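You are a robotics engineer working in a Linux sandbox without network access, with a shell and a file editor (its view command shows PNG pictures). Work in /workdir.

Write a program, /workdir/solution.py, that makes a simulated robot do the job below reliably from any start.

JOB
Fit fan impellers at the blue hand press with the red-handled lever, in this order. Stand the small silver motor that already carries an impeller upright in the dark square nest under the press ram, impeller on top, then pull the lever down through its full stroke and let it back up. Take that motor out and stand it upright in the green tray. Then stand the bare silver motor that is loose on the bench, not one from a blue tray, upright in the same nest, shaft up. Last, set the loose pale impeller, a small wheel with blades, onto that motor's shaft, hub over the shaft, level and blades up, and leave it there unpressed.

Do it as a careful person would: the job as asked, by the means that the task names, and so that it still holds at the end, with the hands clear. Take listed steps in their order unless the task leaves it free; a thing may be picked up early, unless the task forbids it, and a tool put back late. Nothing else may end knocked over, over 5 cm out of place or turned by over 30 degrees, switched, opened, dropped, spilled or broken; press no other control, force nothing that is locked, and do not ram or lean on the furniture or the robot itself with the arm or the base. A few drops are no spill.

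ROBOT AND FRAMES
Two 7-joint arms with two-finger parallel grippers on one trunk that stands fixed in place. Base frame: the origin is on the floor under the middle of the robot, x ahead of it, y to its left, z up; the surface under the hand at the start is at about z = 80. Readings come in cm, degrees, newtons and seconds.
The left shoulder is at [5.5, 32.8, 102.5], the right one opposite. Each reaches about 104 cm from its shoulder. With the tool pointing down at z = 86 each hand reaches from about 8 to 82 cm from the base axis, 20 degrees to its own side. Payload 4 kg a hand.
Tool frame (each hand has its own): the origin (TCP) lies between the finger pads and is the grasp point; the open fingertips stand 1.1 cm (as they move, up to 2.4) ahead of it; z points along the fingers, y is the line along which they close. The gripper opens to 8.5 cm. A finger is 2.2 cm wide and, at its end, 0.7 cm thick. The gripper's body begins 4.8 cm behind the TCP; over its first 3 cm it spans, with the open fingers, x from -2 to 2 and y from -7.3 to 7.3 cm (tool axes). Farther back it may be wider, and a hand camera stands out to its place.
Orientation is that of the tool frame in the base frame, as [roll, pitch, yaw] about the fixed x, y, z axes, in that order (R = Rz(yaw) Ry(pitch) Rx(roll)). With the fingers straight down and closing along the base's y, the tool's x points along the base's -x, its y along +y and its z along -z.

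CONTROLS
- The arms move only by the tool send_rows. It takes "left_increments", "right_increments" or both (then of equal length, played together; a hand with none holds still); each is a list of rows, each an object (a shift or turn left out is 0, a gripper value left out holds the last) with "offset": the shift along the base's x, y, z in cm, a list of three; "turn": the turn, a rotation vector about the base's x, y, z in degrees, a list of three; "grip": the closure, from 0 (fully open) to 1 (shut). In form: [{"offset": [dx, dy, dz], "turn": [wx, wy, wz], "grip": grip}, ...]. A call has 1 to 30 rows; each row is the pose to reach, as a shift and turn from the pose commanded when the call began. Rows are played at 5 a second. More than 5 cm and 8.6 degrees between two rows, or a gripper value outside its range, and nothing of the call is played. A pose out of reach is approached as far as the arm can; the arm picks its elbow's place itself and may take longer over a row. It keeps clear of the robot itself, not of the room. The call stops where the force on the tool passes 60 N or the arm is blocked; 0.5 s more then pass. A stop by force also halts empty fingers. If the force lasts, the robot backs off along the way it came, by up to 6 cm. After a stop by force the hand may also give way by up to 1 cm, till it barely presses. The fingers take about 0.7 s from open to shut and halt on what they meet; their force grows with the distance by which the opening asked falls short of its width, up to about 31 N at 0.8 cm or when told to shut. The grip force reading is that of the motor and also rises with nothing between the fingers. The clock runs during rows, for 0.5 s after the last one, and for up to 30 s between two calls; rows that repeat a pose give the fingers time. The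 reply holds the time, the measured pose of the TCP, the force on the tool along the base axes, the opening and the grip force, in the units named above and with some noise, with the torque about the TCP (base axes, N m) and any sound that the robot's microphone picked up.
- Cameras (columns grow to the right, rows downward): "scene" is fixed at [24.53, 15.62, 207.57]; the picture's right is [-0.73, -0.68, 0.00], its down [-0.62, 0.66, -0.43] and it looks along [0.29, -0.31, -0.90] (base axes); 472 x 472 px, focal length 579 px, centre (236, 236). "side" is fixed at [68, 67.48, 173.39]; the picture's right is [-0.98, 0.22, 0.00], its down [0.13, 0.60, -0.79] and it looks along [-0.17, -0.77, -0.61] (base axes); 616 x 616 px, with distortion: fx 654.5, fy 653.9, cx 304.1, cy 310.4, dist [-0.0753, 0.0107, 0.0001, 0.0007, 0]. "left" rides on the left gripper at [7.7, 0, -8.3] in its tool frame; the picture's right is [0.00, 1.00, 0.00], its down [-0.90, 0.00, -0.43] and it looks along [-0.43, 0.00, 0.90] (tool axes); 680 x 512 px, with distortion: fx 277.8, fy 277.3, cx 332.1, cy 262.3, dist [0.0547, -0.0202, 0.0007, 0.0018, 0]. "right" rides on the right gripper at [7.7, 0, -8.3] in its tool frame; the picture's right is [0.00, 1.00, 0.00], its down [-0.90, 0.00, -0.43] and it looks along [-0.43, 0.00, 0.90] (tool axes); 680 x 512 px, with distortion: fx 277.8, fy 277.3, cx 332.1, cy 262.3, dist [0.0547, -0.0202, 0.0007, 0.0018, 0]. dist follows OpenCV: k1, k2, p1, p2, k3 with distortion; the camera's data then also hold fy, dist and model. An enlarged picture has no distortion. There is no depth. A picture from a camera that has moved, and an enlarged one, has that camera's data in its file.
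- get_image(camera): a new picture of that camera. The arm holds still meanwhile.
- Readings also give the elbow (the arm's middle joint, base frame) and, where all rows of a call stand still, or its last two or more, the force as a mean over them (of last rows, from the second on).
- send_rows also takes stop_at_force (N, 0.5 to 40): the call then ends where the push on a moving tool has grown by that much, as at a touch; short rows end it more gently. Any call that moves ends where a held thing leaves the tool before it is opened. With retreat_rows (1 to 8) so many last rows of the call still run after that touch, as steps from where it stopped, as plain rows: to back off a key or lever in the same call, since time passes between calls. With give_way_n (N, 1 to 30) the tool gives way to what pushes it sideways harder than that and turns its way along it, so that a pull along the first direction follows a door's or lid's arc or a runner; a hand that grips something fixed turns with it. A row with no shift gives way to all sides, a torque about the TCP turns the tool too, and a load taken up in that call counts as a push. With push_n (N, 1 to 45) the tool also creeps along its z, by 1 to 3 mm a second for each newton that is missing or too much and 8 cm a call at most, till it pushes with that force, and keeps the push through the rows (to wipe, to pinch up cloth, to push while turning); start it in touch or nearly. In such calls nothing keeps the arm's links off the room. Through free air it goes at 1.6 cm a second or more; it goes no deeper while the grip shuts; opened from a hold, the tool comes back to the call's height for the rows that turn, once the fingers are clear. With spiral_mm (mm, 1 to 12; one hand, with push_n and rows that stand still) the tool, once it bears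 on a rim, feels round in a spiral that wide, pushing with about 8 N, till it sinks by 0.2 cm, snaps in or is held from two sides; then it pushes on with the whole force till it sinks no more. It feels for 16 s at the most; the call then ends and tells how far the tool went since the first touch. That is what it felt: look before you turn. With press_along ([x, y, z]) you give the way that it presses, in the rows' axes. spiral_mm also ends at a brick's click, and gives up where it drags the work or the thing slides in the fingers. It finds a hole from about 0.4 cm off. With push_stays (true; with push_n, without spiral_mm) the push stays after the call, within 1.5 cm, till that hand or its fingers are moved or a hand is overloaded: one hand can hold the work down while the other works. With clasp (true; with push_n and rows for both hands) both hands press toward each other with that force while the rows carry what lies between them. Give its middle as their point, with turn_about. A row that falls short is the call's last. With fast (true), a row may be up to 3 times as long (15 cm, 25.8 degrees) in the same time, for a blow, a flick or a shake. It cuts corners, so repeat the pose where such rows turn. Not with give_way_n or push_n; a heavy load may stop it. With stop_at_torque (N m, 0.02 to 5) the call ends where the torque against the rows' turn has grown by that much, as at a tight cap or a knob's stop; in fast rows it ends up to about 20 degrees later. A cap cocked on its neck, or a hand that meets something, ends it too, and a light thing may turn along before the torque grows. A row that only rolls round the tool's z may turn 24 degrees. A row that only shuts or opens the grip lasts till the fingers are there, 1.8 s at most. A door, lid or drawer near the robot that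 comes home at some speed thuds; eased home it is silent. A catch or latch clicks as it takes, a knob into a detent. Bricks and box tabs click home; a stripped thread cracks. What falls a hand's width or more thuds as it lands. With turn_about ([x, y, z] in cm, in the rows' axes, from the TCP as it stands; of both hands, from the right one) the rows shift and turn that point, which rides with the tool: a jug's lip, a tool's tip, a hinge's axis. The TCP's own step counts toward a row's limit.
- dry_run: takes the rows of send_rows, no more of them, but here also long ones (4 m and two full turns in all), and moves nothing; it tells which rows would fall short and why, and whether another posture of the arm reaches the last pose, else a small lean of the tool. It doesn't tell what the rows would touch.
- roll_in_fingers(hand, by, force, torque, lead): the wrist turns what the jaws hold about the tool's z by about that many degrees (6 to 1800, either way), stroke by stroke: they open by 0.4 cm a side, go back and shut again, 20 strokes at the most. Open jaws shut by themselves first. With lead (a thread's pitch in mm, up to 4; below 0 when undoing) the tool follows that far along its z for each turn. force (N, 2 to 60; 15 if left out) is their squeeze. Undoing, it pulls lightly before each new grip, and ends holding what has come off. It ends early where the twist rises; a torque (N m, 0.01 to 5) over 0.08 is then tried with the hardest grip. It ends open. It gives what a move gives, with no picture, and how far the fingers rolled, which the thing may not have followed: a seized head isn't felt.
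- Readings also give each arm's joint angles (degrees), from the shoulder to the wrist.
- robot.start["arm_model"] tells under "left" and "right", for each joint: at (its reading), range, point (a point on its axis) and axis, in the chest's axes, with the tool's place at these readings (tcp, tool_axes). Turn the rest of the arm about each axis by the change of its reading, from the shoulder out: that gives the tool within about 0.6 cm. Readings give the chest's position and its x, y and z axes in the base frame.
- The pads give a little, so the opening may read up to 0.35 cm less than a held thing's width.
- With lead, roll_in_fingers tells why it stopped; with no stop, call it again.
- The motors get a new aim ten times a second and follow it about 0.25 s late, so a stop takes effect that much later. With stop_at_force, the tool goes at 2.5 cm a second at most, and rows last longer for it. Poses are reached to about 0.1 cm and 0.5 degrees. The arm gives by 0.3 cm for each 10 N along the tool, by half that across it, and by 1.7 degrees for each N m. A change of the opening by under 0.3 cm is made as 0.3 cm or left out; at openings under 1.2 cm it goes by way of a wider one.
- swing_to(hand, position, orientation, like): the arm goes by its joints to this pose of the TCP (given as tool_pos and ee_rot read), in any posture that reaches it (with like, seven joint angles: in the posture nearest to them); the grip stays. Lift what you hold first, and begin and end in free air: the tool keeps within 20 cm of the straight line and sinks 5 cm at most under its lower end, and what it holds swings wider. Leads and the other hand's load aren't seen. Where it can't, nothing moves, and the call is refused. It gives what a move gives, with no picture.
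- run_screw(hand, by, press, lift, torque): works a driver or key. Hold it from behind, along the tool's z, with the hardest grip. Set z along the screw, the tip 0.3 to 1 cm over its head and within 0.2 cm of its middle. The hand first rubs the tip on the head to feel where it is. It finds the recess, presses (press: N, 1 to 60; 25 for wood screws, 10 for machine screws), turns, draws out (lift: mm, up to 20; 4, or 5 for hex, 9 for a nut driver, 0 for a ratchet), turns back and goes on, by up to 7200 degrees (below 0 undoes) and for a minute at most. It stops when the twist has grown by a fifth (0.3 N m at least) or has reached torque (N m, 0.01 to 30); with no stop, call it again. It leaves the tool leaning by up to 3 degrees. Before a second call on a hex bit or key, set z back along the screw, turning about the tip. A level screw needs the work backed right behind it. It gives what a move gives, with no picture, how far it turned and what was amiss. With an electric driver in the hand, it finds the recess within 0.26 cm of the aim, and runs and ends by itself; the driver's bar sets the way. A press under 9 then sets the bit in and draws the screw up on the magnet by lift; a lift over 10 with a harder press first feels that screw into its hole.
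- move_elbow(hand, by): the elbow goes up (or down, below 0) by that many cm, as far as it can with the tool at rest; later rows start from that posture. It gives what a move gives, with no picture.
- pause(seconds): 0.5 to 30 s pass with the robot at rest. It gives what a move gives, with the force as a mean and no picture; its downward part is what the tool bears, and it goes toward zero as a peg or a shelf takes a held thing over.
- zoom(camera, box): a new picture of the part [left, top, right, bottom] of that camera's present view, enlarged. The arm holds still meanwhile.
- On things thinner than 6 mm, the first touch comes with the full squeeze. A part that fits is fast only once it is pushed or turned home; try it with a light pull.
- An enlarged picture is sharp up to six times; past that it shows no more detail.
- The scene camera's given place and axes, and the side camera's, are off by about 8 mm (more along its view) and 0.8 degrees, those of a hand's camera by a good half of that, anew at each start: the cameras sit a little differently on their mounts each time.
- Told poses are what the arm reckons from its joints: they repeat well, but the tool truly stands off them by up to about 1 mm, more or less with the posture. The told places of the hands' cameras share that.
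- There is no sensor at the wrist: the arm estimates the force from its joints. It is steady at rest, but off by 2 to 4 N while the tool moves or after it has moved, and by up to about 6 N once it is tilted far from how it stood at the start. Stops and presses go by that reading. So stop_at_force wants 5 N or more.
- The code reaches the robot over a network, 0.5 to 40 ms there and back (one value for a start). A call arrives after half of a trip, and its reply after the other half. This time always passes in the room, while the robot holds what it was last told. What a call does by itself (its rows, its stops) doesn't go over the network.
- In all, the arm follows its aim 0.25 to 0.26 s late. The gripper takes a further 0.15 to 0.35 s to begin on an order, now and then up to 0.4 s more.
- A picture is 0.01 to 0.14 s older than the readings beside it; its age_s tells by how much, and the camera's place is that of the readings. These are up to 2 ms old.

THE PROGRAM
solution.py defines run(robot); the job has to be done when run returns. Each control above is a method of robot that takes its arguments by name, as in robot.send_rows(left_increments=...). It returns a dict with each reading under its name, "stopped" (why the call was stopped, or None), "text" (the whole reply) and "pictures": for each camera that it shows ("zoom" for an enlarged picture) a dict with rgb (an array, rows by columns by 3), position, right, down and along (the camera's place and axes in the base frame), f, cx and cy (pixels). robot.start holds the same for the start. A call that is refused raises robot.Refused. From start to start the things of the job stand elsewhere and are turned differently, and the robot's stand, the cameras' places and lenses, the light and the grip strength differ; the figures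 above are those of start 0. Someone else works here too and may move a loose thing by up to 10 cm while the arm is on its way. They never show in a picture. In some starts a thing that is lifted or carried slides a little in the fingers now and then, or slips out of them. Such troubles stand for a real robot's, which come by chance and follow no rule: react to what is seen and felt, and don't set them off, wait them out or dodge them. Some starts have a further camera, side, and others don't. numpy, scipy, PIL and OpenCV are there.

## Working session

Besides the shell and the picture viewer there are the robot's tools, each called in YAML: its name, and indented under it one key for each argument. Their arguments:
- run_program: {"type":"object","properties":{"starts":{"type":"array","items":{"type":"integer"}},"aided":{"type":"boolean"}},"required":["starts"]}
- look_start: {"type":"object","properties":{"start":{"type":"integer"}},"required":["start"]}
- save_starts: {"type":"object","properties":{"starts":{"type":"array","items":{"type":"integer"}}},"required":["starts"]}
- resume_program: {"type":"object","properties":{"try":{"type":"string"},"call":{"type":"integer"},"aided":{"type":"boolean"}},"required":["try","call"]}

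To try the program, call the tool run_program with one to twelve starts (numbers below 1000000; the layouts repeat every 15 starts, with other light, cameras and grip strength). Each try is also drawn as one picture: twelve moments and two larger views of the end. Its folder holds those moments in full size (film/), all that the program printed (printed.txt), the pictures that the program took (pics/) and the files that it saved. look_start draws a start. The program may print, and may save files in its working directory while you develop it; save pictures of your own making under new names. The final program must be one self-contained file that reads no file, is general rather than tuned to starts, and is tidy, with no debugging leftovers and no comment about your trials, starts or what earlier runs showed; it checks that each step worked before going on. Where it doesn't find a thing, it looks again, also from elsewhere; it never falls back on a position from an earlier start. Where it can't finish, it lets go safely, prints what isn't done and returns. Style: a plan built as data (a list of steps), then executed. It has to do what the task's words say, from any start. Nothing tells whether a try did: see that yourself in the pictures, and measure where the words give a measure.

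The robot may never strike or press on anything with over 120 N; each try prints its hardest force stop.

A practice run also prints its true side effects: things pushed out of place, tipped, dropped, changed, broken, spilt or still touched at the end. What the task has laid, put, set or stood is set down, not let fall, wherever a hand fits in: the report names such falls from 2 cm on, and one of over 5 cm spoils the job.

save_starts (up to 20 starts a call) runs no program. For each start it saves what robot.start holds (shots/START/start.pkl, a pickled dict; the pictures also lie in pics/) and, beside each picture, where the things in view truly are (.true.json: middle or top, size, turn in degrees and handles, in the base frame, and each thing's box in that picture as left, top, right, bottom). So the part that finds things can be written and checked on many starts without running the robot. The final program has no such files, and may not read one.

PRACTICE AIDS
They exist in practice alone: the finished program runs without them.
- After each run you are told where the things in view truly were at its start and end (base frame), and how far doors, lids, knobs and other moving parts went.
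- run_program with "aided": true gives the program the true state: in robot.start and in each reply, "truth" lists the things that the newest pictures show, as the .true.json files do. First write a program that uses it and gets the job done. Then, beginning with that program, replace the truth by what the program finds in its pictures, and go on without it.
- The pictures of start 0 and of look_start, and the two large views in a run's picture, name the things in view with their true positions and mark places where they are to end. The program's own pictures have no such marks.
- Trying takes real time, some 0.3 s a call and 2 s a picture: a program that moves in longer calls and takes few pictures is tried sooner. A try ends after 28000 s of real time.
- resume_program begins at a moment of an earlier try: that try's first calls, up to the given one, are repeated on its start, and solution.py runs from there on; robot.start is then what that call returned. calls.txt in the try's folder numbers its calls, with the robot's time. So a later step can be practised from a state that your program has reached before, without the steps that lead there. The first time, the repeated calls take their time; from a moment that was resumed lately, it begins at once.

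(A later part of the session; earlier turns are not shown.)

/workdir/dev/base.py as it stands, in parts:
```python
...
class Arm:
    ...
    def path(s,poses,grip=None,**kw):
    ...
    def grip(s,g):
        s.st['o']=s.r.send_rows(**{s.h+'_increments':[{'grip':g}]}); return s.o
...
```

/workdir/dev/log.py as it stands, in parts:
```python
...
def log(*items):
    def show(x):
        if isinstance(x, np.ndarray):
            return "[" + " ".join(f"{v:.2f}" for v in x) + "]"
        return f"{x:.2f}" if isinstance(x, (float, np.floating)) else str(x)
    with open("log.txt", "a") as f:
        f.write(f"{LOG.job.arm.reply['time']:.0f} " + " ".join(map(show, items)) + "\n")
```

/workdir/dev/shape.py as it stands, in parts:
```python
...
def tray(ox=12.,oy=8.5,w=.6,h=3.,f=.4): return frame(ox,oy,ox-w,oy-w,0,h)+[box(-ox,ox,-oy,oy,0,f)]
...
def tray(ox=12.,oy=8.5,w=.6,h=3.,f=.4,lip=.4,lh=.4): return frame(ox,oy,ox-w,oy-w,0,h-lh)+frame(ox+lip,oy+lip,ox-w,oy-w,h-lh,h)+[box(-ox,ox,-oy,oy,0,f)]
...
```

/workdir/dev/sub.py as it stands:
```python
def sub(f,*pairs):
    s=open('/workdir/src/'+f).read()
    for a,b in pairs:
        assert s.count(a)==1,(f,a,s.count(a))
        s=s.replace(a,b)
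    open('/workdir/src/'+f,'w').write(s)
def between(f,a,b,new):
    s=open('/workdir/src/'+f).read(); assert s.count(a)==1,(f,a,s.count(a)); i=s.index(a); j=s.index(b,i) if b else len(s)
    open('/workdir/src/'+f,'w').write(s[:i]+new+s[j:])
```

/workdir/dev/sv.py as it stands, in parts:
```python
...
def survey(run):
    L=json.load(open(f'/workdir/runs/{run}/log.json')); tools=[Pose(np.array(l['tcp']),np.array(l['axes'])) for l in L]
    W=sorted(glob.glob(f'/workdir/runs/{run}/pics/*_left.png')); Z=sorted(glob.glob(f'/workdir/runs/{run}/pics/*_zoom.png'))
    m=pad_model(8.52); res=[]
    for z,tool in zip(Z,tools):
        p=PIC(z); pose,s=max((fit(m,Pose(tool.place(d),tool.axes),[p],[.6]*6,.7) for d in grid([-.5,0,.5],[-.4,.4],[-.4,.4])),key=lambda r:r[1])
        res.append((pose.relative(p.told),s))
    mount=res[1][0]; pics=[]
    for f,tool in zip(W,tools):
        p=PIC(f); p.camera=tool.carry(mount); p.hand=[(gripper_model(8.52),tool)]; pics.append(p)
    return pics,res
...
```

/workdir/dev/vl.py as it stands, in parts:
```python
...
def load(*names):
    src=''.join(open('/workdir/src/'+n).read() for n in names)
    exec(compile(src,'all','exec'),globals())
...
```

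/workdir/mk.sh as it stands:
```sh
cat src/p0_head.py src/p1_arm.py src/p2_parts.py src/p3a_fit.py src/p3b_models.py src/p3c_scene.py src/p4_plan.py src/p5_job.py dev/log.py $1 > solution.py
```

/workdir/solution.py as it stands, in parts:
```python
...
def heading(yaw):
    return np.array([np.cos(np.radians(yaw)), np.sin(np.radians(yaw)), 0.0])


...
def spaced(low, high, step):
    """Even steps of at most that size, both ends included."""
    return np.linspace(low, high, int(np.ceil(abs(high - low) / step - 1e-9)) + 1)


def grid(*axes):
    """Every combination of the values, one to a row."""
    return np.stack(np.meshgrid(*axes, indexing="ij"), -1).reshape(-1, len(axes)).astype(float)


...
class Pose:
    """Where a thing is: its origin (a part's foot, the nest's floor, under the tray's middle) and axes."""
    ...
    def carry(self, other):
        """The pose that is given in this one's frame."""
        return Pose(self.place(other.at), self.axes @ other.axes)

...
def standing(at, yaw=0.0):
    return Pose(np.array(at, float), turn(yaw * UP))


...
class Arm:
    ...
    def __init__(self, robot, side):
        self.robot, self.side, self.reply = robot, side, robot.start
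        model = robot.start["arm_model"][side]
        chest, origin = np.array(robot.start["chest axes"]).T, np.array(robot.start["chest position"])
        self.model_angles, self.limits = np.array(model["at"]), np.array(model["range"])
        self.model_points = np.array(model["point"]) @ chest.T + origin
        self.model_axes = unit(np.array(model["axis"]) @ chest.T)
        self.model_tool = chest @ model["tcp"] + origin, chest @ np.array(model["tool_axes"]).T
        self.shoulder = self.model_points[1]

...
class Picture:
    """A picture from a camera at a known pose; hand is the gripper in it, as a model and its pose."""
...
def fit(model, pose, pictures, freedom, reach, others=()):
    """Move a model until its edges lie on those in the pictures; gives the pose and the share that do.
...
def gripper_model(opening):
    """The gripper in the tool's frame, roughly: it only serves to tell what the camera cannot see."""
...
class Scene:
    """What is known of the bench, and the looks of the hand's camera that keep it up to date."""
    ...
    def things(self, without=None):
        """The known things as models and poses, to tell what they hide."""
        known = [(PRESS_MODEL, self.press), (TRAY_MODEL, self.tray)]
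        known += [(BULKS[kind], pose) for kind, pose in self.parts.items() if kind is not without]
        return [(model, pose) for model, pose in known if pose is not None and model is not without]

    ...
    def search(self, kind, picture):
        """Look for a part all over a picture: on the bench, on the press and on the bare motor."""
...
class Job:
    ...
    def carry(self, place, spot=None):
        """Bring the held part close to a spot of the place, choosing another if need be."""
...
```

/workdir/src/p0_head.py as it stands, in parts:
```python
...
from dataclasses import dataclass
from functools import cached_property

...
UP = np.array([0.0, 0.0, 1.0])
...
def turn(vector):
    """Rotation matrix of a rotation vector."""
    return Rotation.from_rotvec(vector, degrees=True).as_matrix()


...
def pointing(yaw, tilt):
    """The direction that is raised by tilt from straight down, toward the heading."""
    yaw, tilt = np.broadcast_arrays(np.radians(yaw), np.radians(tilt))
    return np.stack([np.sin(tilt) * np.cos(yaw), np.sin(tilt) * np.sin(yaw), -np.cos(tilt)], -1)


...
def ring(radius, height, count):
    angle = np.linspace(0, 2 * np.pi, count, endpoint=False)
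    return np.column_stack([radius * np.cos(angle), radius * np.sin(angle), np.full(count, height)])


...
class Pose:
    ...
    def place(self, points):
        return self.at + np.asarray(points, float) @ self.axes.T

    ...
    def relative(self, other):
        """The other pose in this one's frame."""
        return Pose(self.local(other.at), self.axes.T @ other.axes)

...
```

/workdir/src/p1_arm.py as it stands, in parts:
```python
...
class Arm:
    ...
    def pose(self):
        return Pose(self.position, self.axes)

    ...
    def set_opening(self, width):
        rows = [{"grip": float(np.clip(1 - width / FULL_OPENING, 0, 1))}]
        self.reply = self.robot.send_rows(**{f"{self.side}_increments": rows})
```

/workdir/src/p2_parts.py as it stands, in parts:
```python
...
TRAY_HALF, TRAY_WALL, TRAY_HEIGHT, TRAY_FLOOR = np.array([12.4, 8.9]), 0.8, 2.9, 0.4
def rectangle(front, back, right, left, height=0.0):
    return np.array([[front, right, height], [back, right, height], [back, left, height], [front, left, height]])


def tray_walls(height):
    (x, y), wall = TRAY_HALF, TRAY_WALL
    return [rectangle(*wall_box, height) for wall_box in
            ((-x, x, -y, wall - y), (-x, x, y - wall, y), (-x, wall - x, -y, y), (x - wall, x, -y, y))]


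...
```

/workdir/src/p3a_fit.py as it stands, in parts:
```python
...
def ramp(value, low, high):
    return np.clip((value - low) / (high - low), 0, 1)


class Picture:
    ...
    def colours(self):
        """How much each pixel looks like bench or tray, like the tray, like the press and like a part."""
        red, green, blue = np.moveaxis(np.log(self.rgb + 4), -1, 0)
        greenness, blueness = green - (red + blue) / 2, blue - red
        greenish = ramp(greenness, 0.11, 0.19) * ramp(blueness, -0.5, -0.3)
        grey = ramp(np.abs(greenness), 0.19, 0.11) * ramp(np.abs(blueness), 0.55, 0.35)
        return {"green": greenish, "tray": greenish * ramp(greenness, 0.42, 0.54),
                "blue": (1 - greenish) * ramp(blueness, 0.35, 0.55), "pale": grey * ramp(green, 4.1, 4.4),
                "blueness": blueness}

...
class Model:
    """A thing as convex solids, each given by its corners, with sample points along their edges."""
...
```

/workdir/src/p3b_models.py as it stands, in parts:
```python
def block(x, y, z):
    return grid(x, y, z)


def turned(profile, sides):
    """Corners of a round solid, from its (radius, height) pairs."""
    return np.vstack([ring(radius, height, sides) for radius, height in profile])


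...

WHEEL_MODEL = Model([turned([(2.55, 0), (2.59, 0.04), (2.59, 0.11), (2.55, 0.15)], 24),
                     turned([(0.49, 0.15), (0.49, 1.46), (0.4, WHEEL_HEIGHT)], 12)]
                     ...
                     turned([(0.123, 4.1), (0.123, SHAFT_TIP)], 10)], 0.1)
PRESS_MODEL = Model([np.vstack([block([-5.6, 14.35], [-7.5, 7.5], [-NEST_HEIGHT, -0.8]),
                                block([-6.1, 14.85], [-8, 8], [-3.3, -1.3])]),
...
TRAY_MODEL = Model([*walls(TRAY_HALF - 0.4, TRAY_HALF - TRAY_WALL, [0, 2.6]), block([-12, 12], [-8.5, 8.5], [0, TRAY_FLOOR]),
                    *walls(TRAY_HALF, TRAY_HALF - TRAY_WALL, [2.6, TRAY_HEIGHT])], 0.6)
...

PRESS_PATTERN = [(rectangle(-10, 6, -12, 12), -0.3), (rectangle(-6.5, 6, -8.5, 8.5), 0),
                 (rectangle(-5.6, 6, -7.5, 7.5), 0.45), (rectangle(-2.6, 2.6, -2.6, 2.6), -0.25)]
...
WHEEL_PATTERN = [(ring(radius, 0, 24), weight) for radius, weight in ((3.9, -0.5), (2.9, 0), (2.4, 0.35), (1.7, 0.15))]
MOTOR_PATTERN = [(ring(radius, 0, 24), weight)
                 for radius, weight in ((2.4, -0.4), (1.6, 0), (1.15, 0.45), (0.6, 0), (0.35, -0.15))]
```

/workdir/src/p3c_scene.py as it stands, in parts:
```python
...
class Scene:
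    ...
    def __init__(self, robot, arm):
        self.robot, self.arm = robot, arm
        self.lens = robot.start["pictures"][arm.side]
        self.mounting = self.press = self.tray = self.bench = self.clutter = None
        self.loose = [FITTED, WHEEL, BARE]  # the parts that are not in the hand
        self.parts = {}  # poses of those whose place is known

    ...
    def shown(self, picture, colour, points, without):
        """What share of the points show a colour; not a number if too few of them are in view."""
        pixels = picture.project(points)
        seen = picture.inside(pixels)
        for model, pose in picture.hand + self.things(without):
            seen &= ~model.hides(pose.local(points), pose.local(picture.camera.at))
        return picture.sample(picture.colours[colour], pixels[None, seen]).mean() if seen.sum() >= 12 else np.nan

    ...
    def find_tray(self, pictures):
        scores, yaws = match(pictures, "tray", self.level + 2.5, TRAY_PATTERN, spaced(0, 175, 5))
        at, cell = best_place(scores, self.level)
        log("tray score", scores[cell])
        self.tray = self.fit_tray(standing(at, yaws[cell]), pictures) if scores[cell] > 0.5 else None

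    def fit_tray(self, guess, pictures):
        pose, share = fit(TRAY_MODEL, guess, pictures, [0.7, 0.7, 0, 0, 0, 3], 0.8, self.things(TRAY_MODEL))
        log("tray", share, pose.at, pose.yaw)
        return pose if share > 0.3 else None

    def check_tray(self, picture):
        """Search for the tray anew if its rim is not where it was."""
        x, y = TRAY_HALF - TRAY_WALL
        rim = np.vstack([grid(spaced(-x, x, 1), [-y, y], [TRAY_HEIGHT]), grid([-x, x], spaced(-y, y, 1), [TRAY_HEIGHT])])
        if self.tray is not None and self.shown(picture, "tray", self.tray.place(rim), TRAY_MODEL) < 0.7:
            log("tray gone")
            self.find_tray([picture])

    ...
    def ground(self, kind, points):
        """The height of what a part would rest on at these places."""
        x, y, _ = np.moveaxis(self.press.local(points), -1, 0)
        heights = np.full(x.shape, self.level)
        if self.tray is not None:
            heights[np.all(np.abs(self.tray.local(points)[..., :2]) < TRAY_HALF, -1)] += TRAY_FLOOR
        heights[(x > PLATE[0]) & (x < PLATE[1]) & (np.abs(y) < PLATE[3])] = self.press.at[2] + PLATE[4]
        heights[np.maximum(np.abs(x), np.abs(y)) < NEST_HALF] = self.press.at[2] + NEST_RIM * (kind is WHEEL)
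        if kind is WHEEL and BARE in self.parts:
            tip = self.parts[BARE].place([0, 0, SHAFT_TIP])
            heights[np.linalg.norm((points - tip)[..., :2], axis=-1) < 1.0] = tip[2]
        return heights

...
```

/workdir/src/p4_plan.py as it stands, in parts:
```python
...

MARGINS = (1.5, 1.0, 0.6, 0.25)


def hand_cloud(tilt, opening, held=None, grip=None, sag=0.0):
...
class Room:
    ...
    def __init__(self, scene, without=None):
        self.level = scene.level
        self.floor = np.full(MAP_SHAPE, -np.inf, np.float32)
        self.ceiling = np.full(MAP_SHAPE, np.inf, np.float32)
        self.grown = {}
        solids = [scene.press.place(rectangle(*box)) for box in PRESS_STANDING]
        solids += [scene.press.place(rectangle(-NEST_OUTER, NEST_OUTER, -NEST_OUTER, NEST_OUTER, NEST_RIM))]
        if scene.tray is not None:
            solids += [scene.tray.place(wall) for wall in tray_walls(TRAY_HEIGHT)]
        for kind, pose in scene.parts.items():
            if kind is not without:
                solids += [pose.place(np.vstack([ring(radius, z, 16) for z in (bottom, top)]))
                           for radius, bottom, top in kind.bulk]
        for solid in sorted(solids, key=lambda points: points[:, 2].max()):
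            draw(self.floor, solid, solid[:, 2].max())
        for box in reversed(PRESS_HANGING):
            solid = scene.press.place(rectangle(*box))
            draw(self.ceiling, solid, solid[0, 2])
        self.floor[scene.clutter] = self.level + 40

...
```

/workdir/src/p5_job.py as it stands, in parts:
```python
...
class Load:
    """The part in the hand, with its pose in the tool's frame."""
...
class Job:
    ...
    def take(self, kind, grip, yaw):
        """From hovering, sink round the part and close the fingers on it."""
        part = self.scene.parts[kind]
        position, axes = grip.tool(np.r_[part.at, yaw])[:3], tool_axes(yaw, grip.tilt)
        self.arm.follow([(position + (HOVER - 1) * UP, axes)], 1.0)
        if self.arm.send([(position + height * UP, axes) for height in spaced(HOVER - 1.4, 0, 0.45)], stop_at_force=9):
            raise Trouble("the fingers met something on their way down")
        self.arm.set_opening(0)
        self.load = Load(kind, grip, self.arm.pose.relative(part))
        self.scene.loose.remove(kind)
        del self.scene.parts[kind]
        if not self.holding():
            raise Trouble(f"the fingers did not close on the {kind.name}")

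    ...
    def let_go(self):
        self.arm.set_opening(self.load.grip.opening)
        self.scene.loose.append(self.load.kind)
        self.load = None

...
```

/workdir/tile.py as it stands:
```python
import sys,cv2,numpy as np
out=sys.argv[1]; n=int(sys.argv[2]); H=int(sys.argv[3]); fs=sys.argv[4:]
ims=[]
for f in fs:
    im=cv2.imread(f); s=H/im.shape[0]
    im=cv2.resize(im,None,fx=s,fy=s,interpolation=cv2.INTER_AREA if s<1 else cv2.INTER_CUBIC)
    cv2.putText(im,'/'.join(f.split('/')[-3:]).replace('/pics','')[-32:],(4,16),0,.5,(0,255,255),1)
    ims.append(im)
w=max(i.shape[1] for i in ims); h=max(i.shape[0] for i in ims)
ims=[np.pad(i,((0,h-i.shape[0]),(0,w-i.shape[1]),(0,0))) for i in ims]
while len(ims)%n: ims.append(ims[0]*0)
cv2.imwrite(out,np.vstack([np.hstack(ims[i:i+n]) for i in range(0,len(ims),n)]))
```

```bash
cd /workdir; python - <<'E'
import sys; sys.path.insert(0,'dev')
from sub import *
sub('p3a_fit.py',('''"""How much each pixel looks like bench or tray, like the tray, like the press and like a part."""''','''"""How much each pixel looks like the bench's mat, the tray, either, the press and a part."""'''),
('''        return {"green": greenish, "tray": greenish * ramp(greenness, 0.42, 0.54),
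''','''        vivid = ramp(greenness, 0.42, 0.54)
        return {"mat": greenish * (1 - vivid), "tray": greenish * vivid, "green": greenish,
'''))
sub('p3c_scene.py',('''"""Search for the tray anew if its rim is not where it was."""''','''"""Search for the tray anew if bare bench shows where its rim was."""'''),
('''        if self.tray is not None and self.shown(picture, "tray", self.tray.place(rim), TRAY_MODEL) < 0.7:
''','''        if self.tray is not None:
            log("tray mat share", self.shown(picture, "mat", self.tray.place(rim), TRAY_MODEL))
        if self.tray is not None and self.shown(picture, "mat", self.tray.place(rim), TRAY_MODEL) > 0.25:
'''),
('''        self.tray = self.fit_tray(''','''        self.former_tray = self.tray or self.former_tray
        self.tray = self.fit_tray('''),
('''self.mounting = self.press = self.tray = self.bench''','''self.mounting = self.press = self.tray = self.former_tray = self.bench'''))
sub('p4_plan.py',('''            solids += [scene.tray.place(wall) for wall in tray_walls(TRAY_HEIGHT)]
''','''            solids += [scene.tray.place(wall) for wall in tray_walls(TRAY_HEIGHT)]
        elif scene.former_tray is not None:
            x, y = TRAY_HALF + MOVED_AT_MOST
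            solids += [scene.former_tray.place(rectangle(-x, x, -y, y, TRAY_HEIGHT))]
'''),('''MARGINS = (1.5, 1.0, 0.6, 0.25)
''','''MARGINS = (1.5, 1.0, 0.6, 0.25)
MOVED_AT_MOST = 10.0  # how far someone else may have shifted a thing
'''))
sub('p5_job.py',('''        self.load = Load(kind, grip, self.arm.pose.relative(part))
''','''        log("TAKEN", kind.name, grip.tilt, grip.up, self.arm.opening)
        self.load = Load(kind, grip, self.arm.pose.relative(part))
'''),('''        self.arm.set_opening(self.load.grip.opening)
''','''        log("LETGO")
        self.arm.set_opening(self.load.grip.opening)
'''))
E
sh mk.sh; python -c "import solution"; head -42 runs/025_start56/log.txt; grep -h -B2 -A0 STOP runs/025*/log.txt | cut -c1-40,110-200; for r in runs/025*; do echo $r $(awk '$NF>6 && /motor|impeller/ && /\[/ && !/candidate|snapped|no fit/ {print $1,$2,$NF";"}' $r/log.txt); done
```

```text
18 press 0.87 0.51 [68.05 7.92 83.80] -0.08
18 candidate motor with the loose impeller 0.99 [54.75 22.75 80.10]
20 motor with the loose impeller 0.67 [54.89 22.81 80.23] 0.20
20    snapped [54.95 22.79 80.00]
20 candidate impeller 0.94 [40.75 -1.25 80.10]
21 impeller 0.70 [40.70 -1.37 80.16] 0.07
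21    snapped [40.69 -1.48 80.00]
21 candidate bare motor 0.97 [54.50 16.00 80.10]
23 bare motor 0.60 [54.64 15.88 79.87] 1.46
23    snapped [54.53 15.98 80.00]
30 press 0.85 0.54 [67.98 7.96 83.90] -0.04
30 tray score 0.83
30 tray 0.63 [39.49 -21.65 80.10] 87.43
30 DONE look over the bench
53 tray gone
53 tray score 0.26
55 motor with the loose impeller 0.71 [54.95 22.86 80.12] 0.14
55    snapped [54.95 22.85 80.10]
79 tray score 0.83
79 tray 0.64 [39.48 -21.61 80.10] 87.39
100 tray gone
100 tray score 0.26
102 motor with the loose impeller 0.72 [54.94 22.86 80.10] 0.12
102    snapped [54.93 22.86 80.10]
126 tray score 0.83
126 tray 0.64 [39.46 -21.63 80.10] 87.36
147 tray gone
147 tray score 0.26
149 motor with the loose impeller 0.71 [54.95 22.87 80.11] 0.13
149    snapped [54.94 22.87 80.10]
173 tray score 0.83
173 tray 0.63 [39.48 -21.63 80.10] 87.37
194 tray gone
194 tray score 0.25
196 motor with the loose impeller 0.72 [54.94 22.86 80.12] 0.10
196    snapped [54.93 22.85 80.10]
220 tray score 0.83
220 tray 0.63 [39.46 -21.62 80.10] 87.37
241 tray gone
241 tray score 0.26
243 motor with the loose impeller 0.71 [54.96 22.86 80.11] 0.14
243    snapped [54.96 22.87 80.10]
202 impeller 0.68 [40.57 -13.77 80.14] 0
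202    snapped [40.57 -13.78 80.11]
212 STOP stopped in row 19 (left hand): one 1 [51.12 -1.68 83.85] 3.12
--
130 pressed motor 0.68 [67.94 8.07 83.84
130    snapped [67.95 8.06 83.82]
140 STOP stopped in row 18 (left hand): one 1 [57.90 -9.70 84.43] 0.00
--
201 bare motor 0.68 [43.40 -8.09 79.89] 
201    snapped [43.37 -7.97 80.04]
212 STOP stopped in row 24 (left hand): one 1 [61.01 4.00 87.79] 0.00
--
290 impeller 0.69 [49.97 -0.67 80.05] 0.
290    snapped [49.97 -0.67 80.04]
299 STOP stopped in row 12 (left hand): one 1 [56.52 6.09 85.86] 0.73
--
130 pressed motor 0.71 [67.94 7.91 83.78
130    snapped [67.95 7.90 83.78]
142 STOP stopped in row 29 (left hand): one 1 [55.15 -31.39 90.43] 2.03
--
128 pressed motor 0.71 [78.10 18.03 83.8
128    snapped [78.08 18.02 83.86]
135 STOP stopped in row 7 (left hand): tne 1 [77.89 11.57 88.15] 0.00
runs/025_start45 145 pressed 20.06; 148 pressed 20.06;
runs/025_start46
runs/025_start47
runs/025_start48
runs/025_start49
runs/025_start50
runs/025_start54
runs/025_start55
runs/025_start56
runs/025_start57
runs/025_start58
runs/025_start59
```

```bash
cd /workdir; cat dev/pics.py; python dev/pics.py 025_start56 50 54 1 512; cp v/t.png v/a.png; python dev/pics.py 025_start46 140 175 3 340; cp v/t.png v/b.png
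```

```text
"""pics.py run t0 t1 [ncols H]: tile the pictures taken between those robot times"""
import sys,glob,os,subprocess
run,t0,t1=sys.argv[1],float(sys.argv[2]),float(sys.argv[3])
calls=[l.split() for l in open(f'/workdir/runs/{run}/calls.txt') if l.split()[-1] in('zoom','get_image')]
fs=[f for f in sorted(glob.glob(f'/workdir/runs/{run}/pics/*.png'),key=lambda f:int(os.path.basename(f).split('_')[0])) if not os.path.basename(f).startswith('000')]
sel=[(c[0],c[1],f) for c,f in zip(calls,fs) if t0<=float(c[1])<=t1]
print([(a,b,os.path.basename(f)) for a,b,f in sel])
subprocess.run(['python','/workdir/tile.py','/workdir/v/t.png',*(sys.argv[4:] or ['3','380']),*[s[2] for s in sel]])
[('33', '53.4', '040_left.png')]
[('82', '144.2', '101_left.png'), ('90', '159.4', '111_left.png'), ('93', '163.2', '114_left.png'), ('95', '164.4', '116_zoom.png'), ('98', '168.1', '120_left.png'), ('101', '172.1', '123_left.png')]
```

View /workdir/v/a.png

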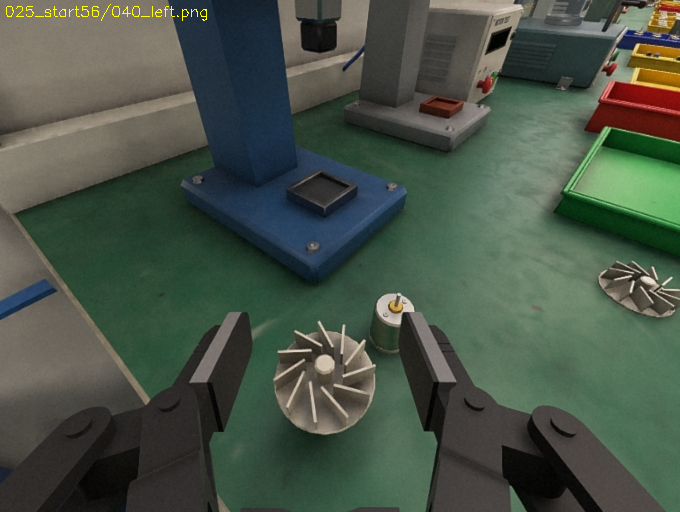

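View /workdir/v/b.png

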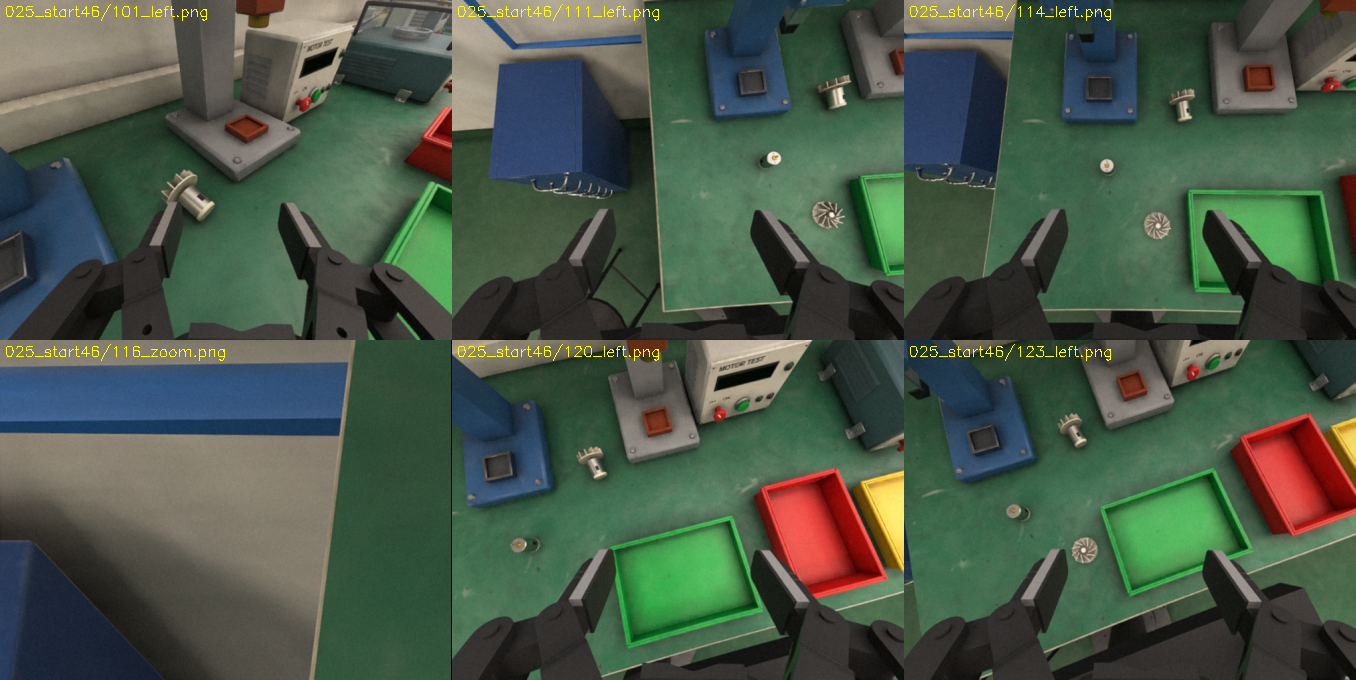

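```bash
cd /workdir; cat > dev/tray_eval.py <<'E'
import sys,glob,json,os,re
sys.path.insert(0,'/workdir')
import numpy as np, cv2
import solution as S
S.log=lambda *a:None
class A: side='left'
class R: start={'pictures':{'left':None}}
def load(f):
    d=json.load(open(f.replace('.png','.json'))); d['rgb']=cv2.imread(f)[...,::-1]
    cam=S.Pose(np.array(d['position']),S.Rotation.from_matrix(np.column_stack([d['right'],d['down'],d['along']])).as_matrix())
    m=S.Pose(np.array([7.7,0,-8.3]),S.Rotation.from_matrix(np.column_stack([[0,1,0],[-.9,0,-.43],[-.43,0,.9]])).as_matrix())
    tool=cam.carry(m.relative(S.standing([0,0,0])))
    return S.Picture(d,cam,[(S.gripper_model(o),tool) for o in (6.4,2.8)])
rng=np.random.default_rng(0); rows=[]
for run in sorted(glob.glob('runs/02[45]_start*')):
    if run.endswith('024_start3'): continue
    t=open(run+'/log.txt').read()
    m=re.search(r' tray [\d.]+ \[(.*?)\] (\S+)',t); p=re.findall(r' press \S+ \S+ \[(.*?)\] (\S+)',t)[-1]
    sc=S.Scene(R,A); sc.press=S.standing([float(v) for v in p[0].split()],float(p[1])); tray=S.standing([float(v) for v in m[1].split()],float(m[2]))
    for f in sorted(glob.glob(run+'/pics/*_left.png'))[4:16]:
        pic=load(f)
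        x,y=S.TRAY_HALF-S.TRAY_WALL
        rim=np.vstack([S.grid(S.spaced(-x,x,1),[-y,y],[S.TRAY_HEIGHT]),S.grid([-x,x],S.spaced(-y,y,1),[S.TRAY_HEIGHT])])
        for k in range(2):
            pose=S.Pose(tray.at+k*rng.uniform(3,10)*S.heading(rng.uniform(0,360)),tray.axes)
            a=sc.shown(pic,'mat',pose.place(rim),S.TRAY_MODEL)
            if np.isnan(a): continue
            q,share=S.fit(S.TRAY_MODEL,pose,[pic],[.7,.7,0,0,0,3],.8,sc.things(S.TRAY_MODEL))
            rows.append((k,a,share,np.linalg.norm(q.at-pose.at),np.linalg.norm(pose.at-pic.camera.at),f))
import pickle; pickle.dump(rows,open('/tmp/tray.pkl','wb'))
for k in range(2):
    r=np.array([x[1:5] for x in rows if x[0]==k]); print(k,len(r)); print(np.percentile(r,[0,2,10,50,90,98,100],axis=0).round(2))
for x in rows:
    if x[0]==0 and (x[1]>.2 or x[2]<.35): print(np.round(x[1:5],2),x[5])
E
python dev/tray_eval.py
```

```text
0 76
[[0.000e+00 2.700e-01 3.000e-02 1.444e+01]
 [0.000e+00 2.900e-01 1.100e-01 1.448e+01]
 [0.000e+00 3.400e-01 1.900e-01 1.462e+01]
 [2.000e-02 4.600e-01 4.100e-01 3.936e+01]
 [2.800e-01 6.600e-01 7.900e-01 6.057e+01]
 [5.200e-01 8.100e-01 9.200e-01 6.207e+01]
 [6.700e-01 8.700e-01 9.500e-01 6.914e+01]]
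1 70
[[0.000e+00 6.000e-02 6.000e-02 1.471e+01]
 [0.000e+00 6.000e-02 8.000e-02 1.476e+01]
 [4.000e-02 1.100e-01 1.800e-01 1.694e+01]
 [3.600e-01 1.800e-01 4.700e-01 3.987e+01]
 [7.100e-01 3.100e-01 1.180e+00 5.858e+01]
 [7.800e-01 3.600e-01 1.680e+00 6.500e+01]
 [8.200e-01 3.900e-01 2.860e+00 6.595e+01]]
[ 0.03  0.3   0.19 14.55] runs/024_start6/pics/100_left.png
[ 0.19  0.33  0.64 35.23] runs/024_start6/pics/144_left.png
[ 0.25  0.56  0.31 38.71] runs/025_start45/pics/121_left.png
[ 0.06  0.34  0.8  57.59] runs/025_start46/pics/040_left.png
[ 0.45  0.28  0.72 14.53] runs/025_start48/pics/101_left.png
[ 0.67  0.39  0.87 19.89] runs/025_start48/pics/112_left.png
[ 0.41  0.41  0.35 32.76] runs/025_start48/pics/146_left.png
[ 0.    0.27  0.93 14.53] runs/025_start49/pics/100_left.png
[1.000e-02 3.400e-01 3.300e-01 4.835e+01] runs/025_start49/pics/166_left.png
[ 0.31  0.41  0.43 32.06] runs/025_start50/pics/140_left.png
[ 0.52  0.64  0.76 54.22] runs/025_start56/pics/040_left.png
[ 0.52  0.62  0.81 54.35] runs/025_start56/pics/072_left.png
[ 0.52  0.61  0.88 54.4 ] runs/025_start56/pics/103_left.png
[ 0.    0.3   0.91 14.47] runs/025_start57/pics/101_left.png
[ 0.26  0.3   0.28 14.52] runs/025_start59/pics/100_left.png
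[ 0.29  0.29  0.63 27.7 ] runs/025_start59/pics/143_left.png
```

```bash
cd /workdir; cp -r src v/src_025; cat > src/p2_parts.py <<'E'
# -------------------------------------------------------------------------------------- the parts

def pad_tip(opening):
    """How far the fingertips stand ahead of the TCP; they swing forward as they close."""
    return np.sqrt(32.5 - (opening / 2 - 0.6) ** 2) - 3.28


@dataclass(frozen=True)
class Grip:
    """How a part is taken: the hand's tilt, the TCP's place from the part's foot, the openings."""
    tilt: float
    back: float
    up: float
    opening: float
    width: float
    blind: bool = False  # whether the part cannot be measured in the shut fingers
    turn: float | None = None  # the hand's heading from the part's, where that matters

    def tool(self, spots):
        """Hand poses (x, y, z, yaw) for a part whose foot and approach are given in the same form."""
        spots = np.asarray(spots, float)
        yaw = np.radians(spots[..., 3])
        return spots + np.stack([-self.back * np.cos(yaw), -self.back * np.sin(yaw), self.up + 0 * yaw, 0 * yaw], -1)

    def approach(self, yaw):
        """The hand's heading for a part that has this one."""
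        return (yaw + (self.turn or 0) + 210) % 360 - 210


@dataclass(frozen=True, eq=False)
class Kind:
    """A loose part: its bulk as cylinders (radius, bottom, top), its impeller's height, its grips."""
    name: str
    bulk: tuple
    wheel: float | None
    grips: tuple

    @property
    def upright(self):
        return self


@dataclass(frozen=True, eq=False)
class Fallen(Kind):
    """A part that has fallen over, from the ground under its middle. Its first grip can turn it up."""
    rest: Pose  # the frame of the upright part
    raised: Kind  # what it is once the hand has turned up
    raised_grip: Grip

    @property
    def upright(self):
        return self.raised.upright


def lying(part, rise, handles, raised_grip):
    """A part on its side, its top along x and rising by that angle; handles are (turn, height, width)."""
    radius, length, level = part.bulk[0][0], part.bulk[-1][2], np.cos(np.radians(rise))
    rest = Pose(level * np.array([-length / 2, 0, radius]), turn([0, 90 - rise, 0]))
    x, _, z = rest.place([-raised_grip.back, 0, raised_grip.up])
    grips = [Grip(raised_grip.tilt - 90 + rise, -x, z, raised_grip.width + 1.8, raised_grip.width, True, 0)]
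    for tilt in (66, 25, 0):
        ahead, _, down = pointing(0, tilt) * [1, 1, -1]
        for side, height, width in handles:
            (x, _, z), tip = rest.place([0, 0, height]), pad_tip(width)
            back = (tip - 1.15) * ahead - x * heading(side)[0]
            up = max(z + (tip - 1.15) * down, tip * down + 1.1 * ahead + 0.2)
            grips.append(Grip(tilt, back, up, width + 1.8, width, True, side))
    widest = part.bulk[-1][0]
    bulk = ((np.hypot(length / 2, widest), 0, 2 * widest),)
    return Fallen(f"fallen {part.name}", bulk, part.wheel, tuple(grips), rest, part, raised_grip)


MOTOR_RADIUS, MOTOR_BODY, SHAFT_TIP = 1.4, 3.8, 5.3
WHEEL_RADIUS, WHEEL_HEIGHT, BLADE_PITCH = 2.6, 1.55, 360 / 11
BY_THE_BODY = Grip(tilt=70, back=1.35, up=2.7, opening=6.4, width=2.8)
LOW_ON_THE_BODY = Grip(tilt=64, back=1.45, up=2.3, opening=6.4, width=2.8)

FITTED = Kind("motor with the loose impeller", ((MOTOR_RADIUS, 0, 4.7), (WHEEL_RADIUS, 4.7, 6.3)), 4.7,
              (BY_THE_BODY, Grip(tilt=70, back=0.7, up=5.7, opening=6.6, width=5.2)))
PRESSED = Kind("pressed motor", ((MOTOR_RADIUS, 0, 4.2), (WHEEL_RADIUS, 4.2, 5.8)), 4.2,
               (Grip(tilt=70, back=0.7, up=5.0, opening=6.6, width=5.2), BY_THE_BODY))
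BARE = Kind("bare motor", ((MOTOR_RADIUS, 0, SHAFT_TIP),), None,
            (Grip(tilt=70, back=1.1, up=2.75, opening=5.4, width=2.8),
             Grip(tilt=70, back=1.2, up=5.95, opening=3.6, width=0.3, blind=True)))
WHEEL = Kind("impeller", ((WHEEL_RADIUS, 0, WHEEL_HEIGHT),), 0.0,
             (Grip(tilt=66, back=0.7, up=2.05, opening=6.8, width=5.2),
              Grip(tilt=0, back=0.0, up=2.5, opening=6.6, width=5.2),
              Grip(tilt=25, back=0.3, up=2.6, opening=6.6, width=5.2)))

# The motor with the loose impeller is never taken by its ends: the fingers would press the impeller on.
WHEEL_ON_EDGE = lying(WHEEL, 0, [(0, 0.3, 5.2), (180, 0.6, 5.2), (90, 0.8, 1.55), (-90, 0.8, 1.55)], WHEEL.grips[0])
FALLEN = (lying(FITTED, 14.4, [(0, 1.9, 2.8), (180, 5.0, 5.2)], LOW_ON_THE_BODY),
          lying(PRESSED, 16, [(0, 1.8, 2.8), (180, 4.5, 5.2), (90, 2.9, 6.0), (-90, 2.9, 6.0)], LOW_ON_THE_BODY),
          lying(BARE, 0, [(0, 2.0, 2.8), (180, 2.0, 2.8), (90, 2.6, 5.3), (-90, 2.6, 5.3)], LOW_ON_THE_BODY),
          WHEEL_ON_EDGE,
          Fallen("overturned impeller", WHEEL.bulk, 0.0, (Grip(-24, -0.4, 2.45, 6.8, 5.2, True), *WHEEL.grips),
                 Pose(WHEEL_HEIGHT * UP, turn([0, 180, 0])), WHEEL_ON_EDGE, Grip(66, 1.7, 3.0, 6.8, 5.2, True, 0)))

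# The press, from the middle of the nest's floor: x toward its column, y to the left.
NEST_HEIGHT, NEST_HALF, NEST_OUTER, NEST_RIM = 3.8, 2.13, 2.65, 0.5
PLATE = (-6.1, 14.85, -8.0, 8.0, -0.8)  # front, back, right, left, top
PRESS_STANDING = (PLATE, (6.5, 15.0, -3.7, 3.7, 40.0))
PRESS_HANGING = ((-1.5, 1.5, -1.5, 1.5, 11.3), (-3.2, 12.0, -3.7, 3.7, 16.5), (0.5, 12.0, -8.0, 0.0, 18.5))
LEVER_PIVOT, LEVER_REST, LEVER_STROKE, LEVER_GRIP = np.array([3.0, -6.0, 21.1]), 72.9, 100.0, 20.5

TRAY_HALF, TRAY_WALL, TRAY_HEIGHT, TRAY_FLOOR = np.array([12.4, 8.9]), 0.8, 2.9, 0.4


def rectangle(front, back, right, left, height=0.0):
    return np.array([[front, right, height], [back, right, height], [back, left, height], [front, left, height]])


def tray_walls(height):
    (x, y), wall = TRAY_HALF, TRAY_WALL
    return [rectangle(*wall_box, height) for wall_box in
            ((-x, x, -y, wall - y), (-x, x, y - wall, y), (-x, wall - x, -y, y), (x - wall, x, -y, y))]


E
python - <<'E'
import sys; sys.path.insert(0,'dev')
from sub import *
# pictures: back to the plain colour set
sub('p3a_fit.py',('''"""How much each pixel looks like the bench's mat, the tray, either, the press and a part."""''','''"""How much each pixel looks like bench or tray, like the tray, like the press and like a part."""'''),
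('''        vivid = ramp(greenness, 0.42, 0.54)
        return {"mat": greenish * (1 - vivid), "tray": greenish * vivid, "green": greenish,
''','''        return {"green": greenish, "tray": greenish * ramp(greenness, 0.42, 0.54),
'''))
between('p3b_models.py','WHEEL_MODEL = ','PRESS_MODEL = ','''WHEEL_SOLIDS = [turned([(2.55, 0), (2.59, 0.04), (2.59, 0.11), (2.55, 0.15)], 24),
                turned([(0.49, 0.15), (0.49, 1.46), (0.4, WHEEL_HEIGHT)], 12),
                *[block([0.735, 0.858], [0.648, 2.355], [0.15, 1.35]) @ turn(blade * BLADE_PITCH * UP)
                  for blade in range(11)]]
MOTOR_SOLIDS = [turned([(1.32, 0), (1.4, 0.08), (1.4, 0.22), (1.35, 0.27)], 20),
                turned([(1.38, 0.27), (1.38, 3.685), (1.265, MOTOR_BODY)], 20),
                turned([(0.475, MOTOR_BODY), (0.475, 4.05), (0.425, 4.1)], 12),
                turned([(0.123, 4.1), (0.123, SHAFT_TIP)], 10)]
WHEEL_MODEL, MOTOR_MODEL = Model(WHEEL_SOLIDS, 0.2), Model(MOTOR_SOLIDS, 0.1)
''')
between('p3b_models.py','BULKS = ','PRESS_PATTERN = ','''
''')
s=open('src/p3b_models.py').read().rstrip('\n')
s+='''
HEAP_PATTERN = [(ring(radius, 0, 24), weight) for radius, weight in ((5.4, -0.5), (4.2, 0), (1.2, 0.5))]


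@dataclass(frozen=True)
class Looks:
    """How a part shows in pictures."""
    model: Model  # the edges that are fitted
    seat: Pose  # that model's place on the part
    good: float  # the share of them that a good fit matches
    bulk: Model  # what it hides
    height: float  # of the pale face by which it is searched for
    radius: float
    pattern: list


@cache
def looks(kind):
    """An upright part is measured by its top alone, a fallen one by all of it."""
    solids = [turned([(radius, bottom), (radius, top)], 12) for radius, bottom, top in kind.upright.bulk]
    if kind is BARE:
        return Looks(MOTOR_MODEL, standing([0, 0, 0]), 0.45, Model(solids, 1.0), MOTOR_BODY, 0.9, MOTOR_PATTERN)
    if kind is kind.upright:
        return Looks(WHEEL_MODEL, standing(kind.wheel * UP), 0.55, Model(solids, 1.0), kind.wheel + 0.6, 1.9, WHEEL_PATTERN)
    wheel = [] if kind.wheel is None else [solid + kind.wheel * UP for solid in WHEEL_SOLIDS]
    model = Model(MOTOR_SOLIDS * (kind.upright is not WHEEL) + wheel, 0.15)
    middle = kind.rest.place(kind.upright.bulk[-1][2] / 2 * UP)
    return Looks(model, kind.rest, 0.5, Model([kind.rest.place(solid) for solid in solids], 1.0), middle[2], 0.7, HEAP_PATTERN)


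'''
open('src/p3b_models.py','w').write(s)
sub('p0_head.py',('from functools import cached_property','from functools import cache, cached_property'))
E
grep -n "BULKS\|pale_face\|\.hides\b" src/p3c_scene.py src/p4_plan.py src/p5_job.py | cut -c1-150
```

```text
src/p3c_scene.py:6:def pale_face(kind):
src/p3c_scene.py:68:        known += [(BULKS[kind], pose) for kind, pose in self.parts.items() if kind is not without]
src/p3c_scene.py:76:            seen &= ~model.hides(pose.local(points), pose.local(picture.camera.at))
src/p3c_scene.py:144:        picture = self.picture(guesses[0].place(pale_face(kind)[0] * UP), radius)
src/p3c_scene.py:167:        face = pale_face(kind)[0] * UP
src/p3c_scene.py:179:        height, _, pattern = pale_face(kind)
src/p3c_scene.py:181:        wheels = [(BULKS[each], pose) for each, pose in self.parts.items() if each is not BARE]
src/p3c_scene.py:203:                height, radius, _ = pale_face(kind)
src/p5_job.py:291:        if self.load.grip.hides:
```

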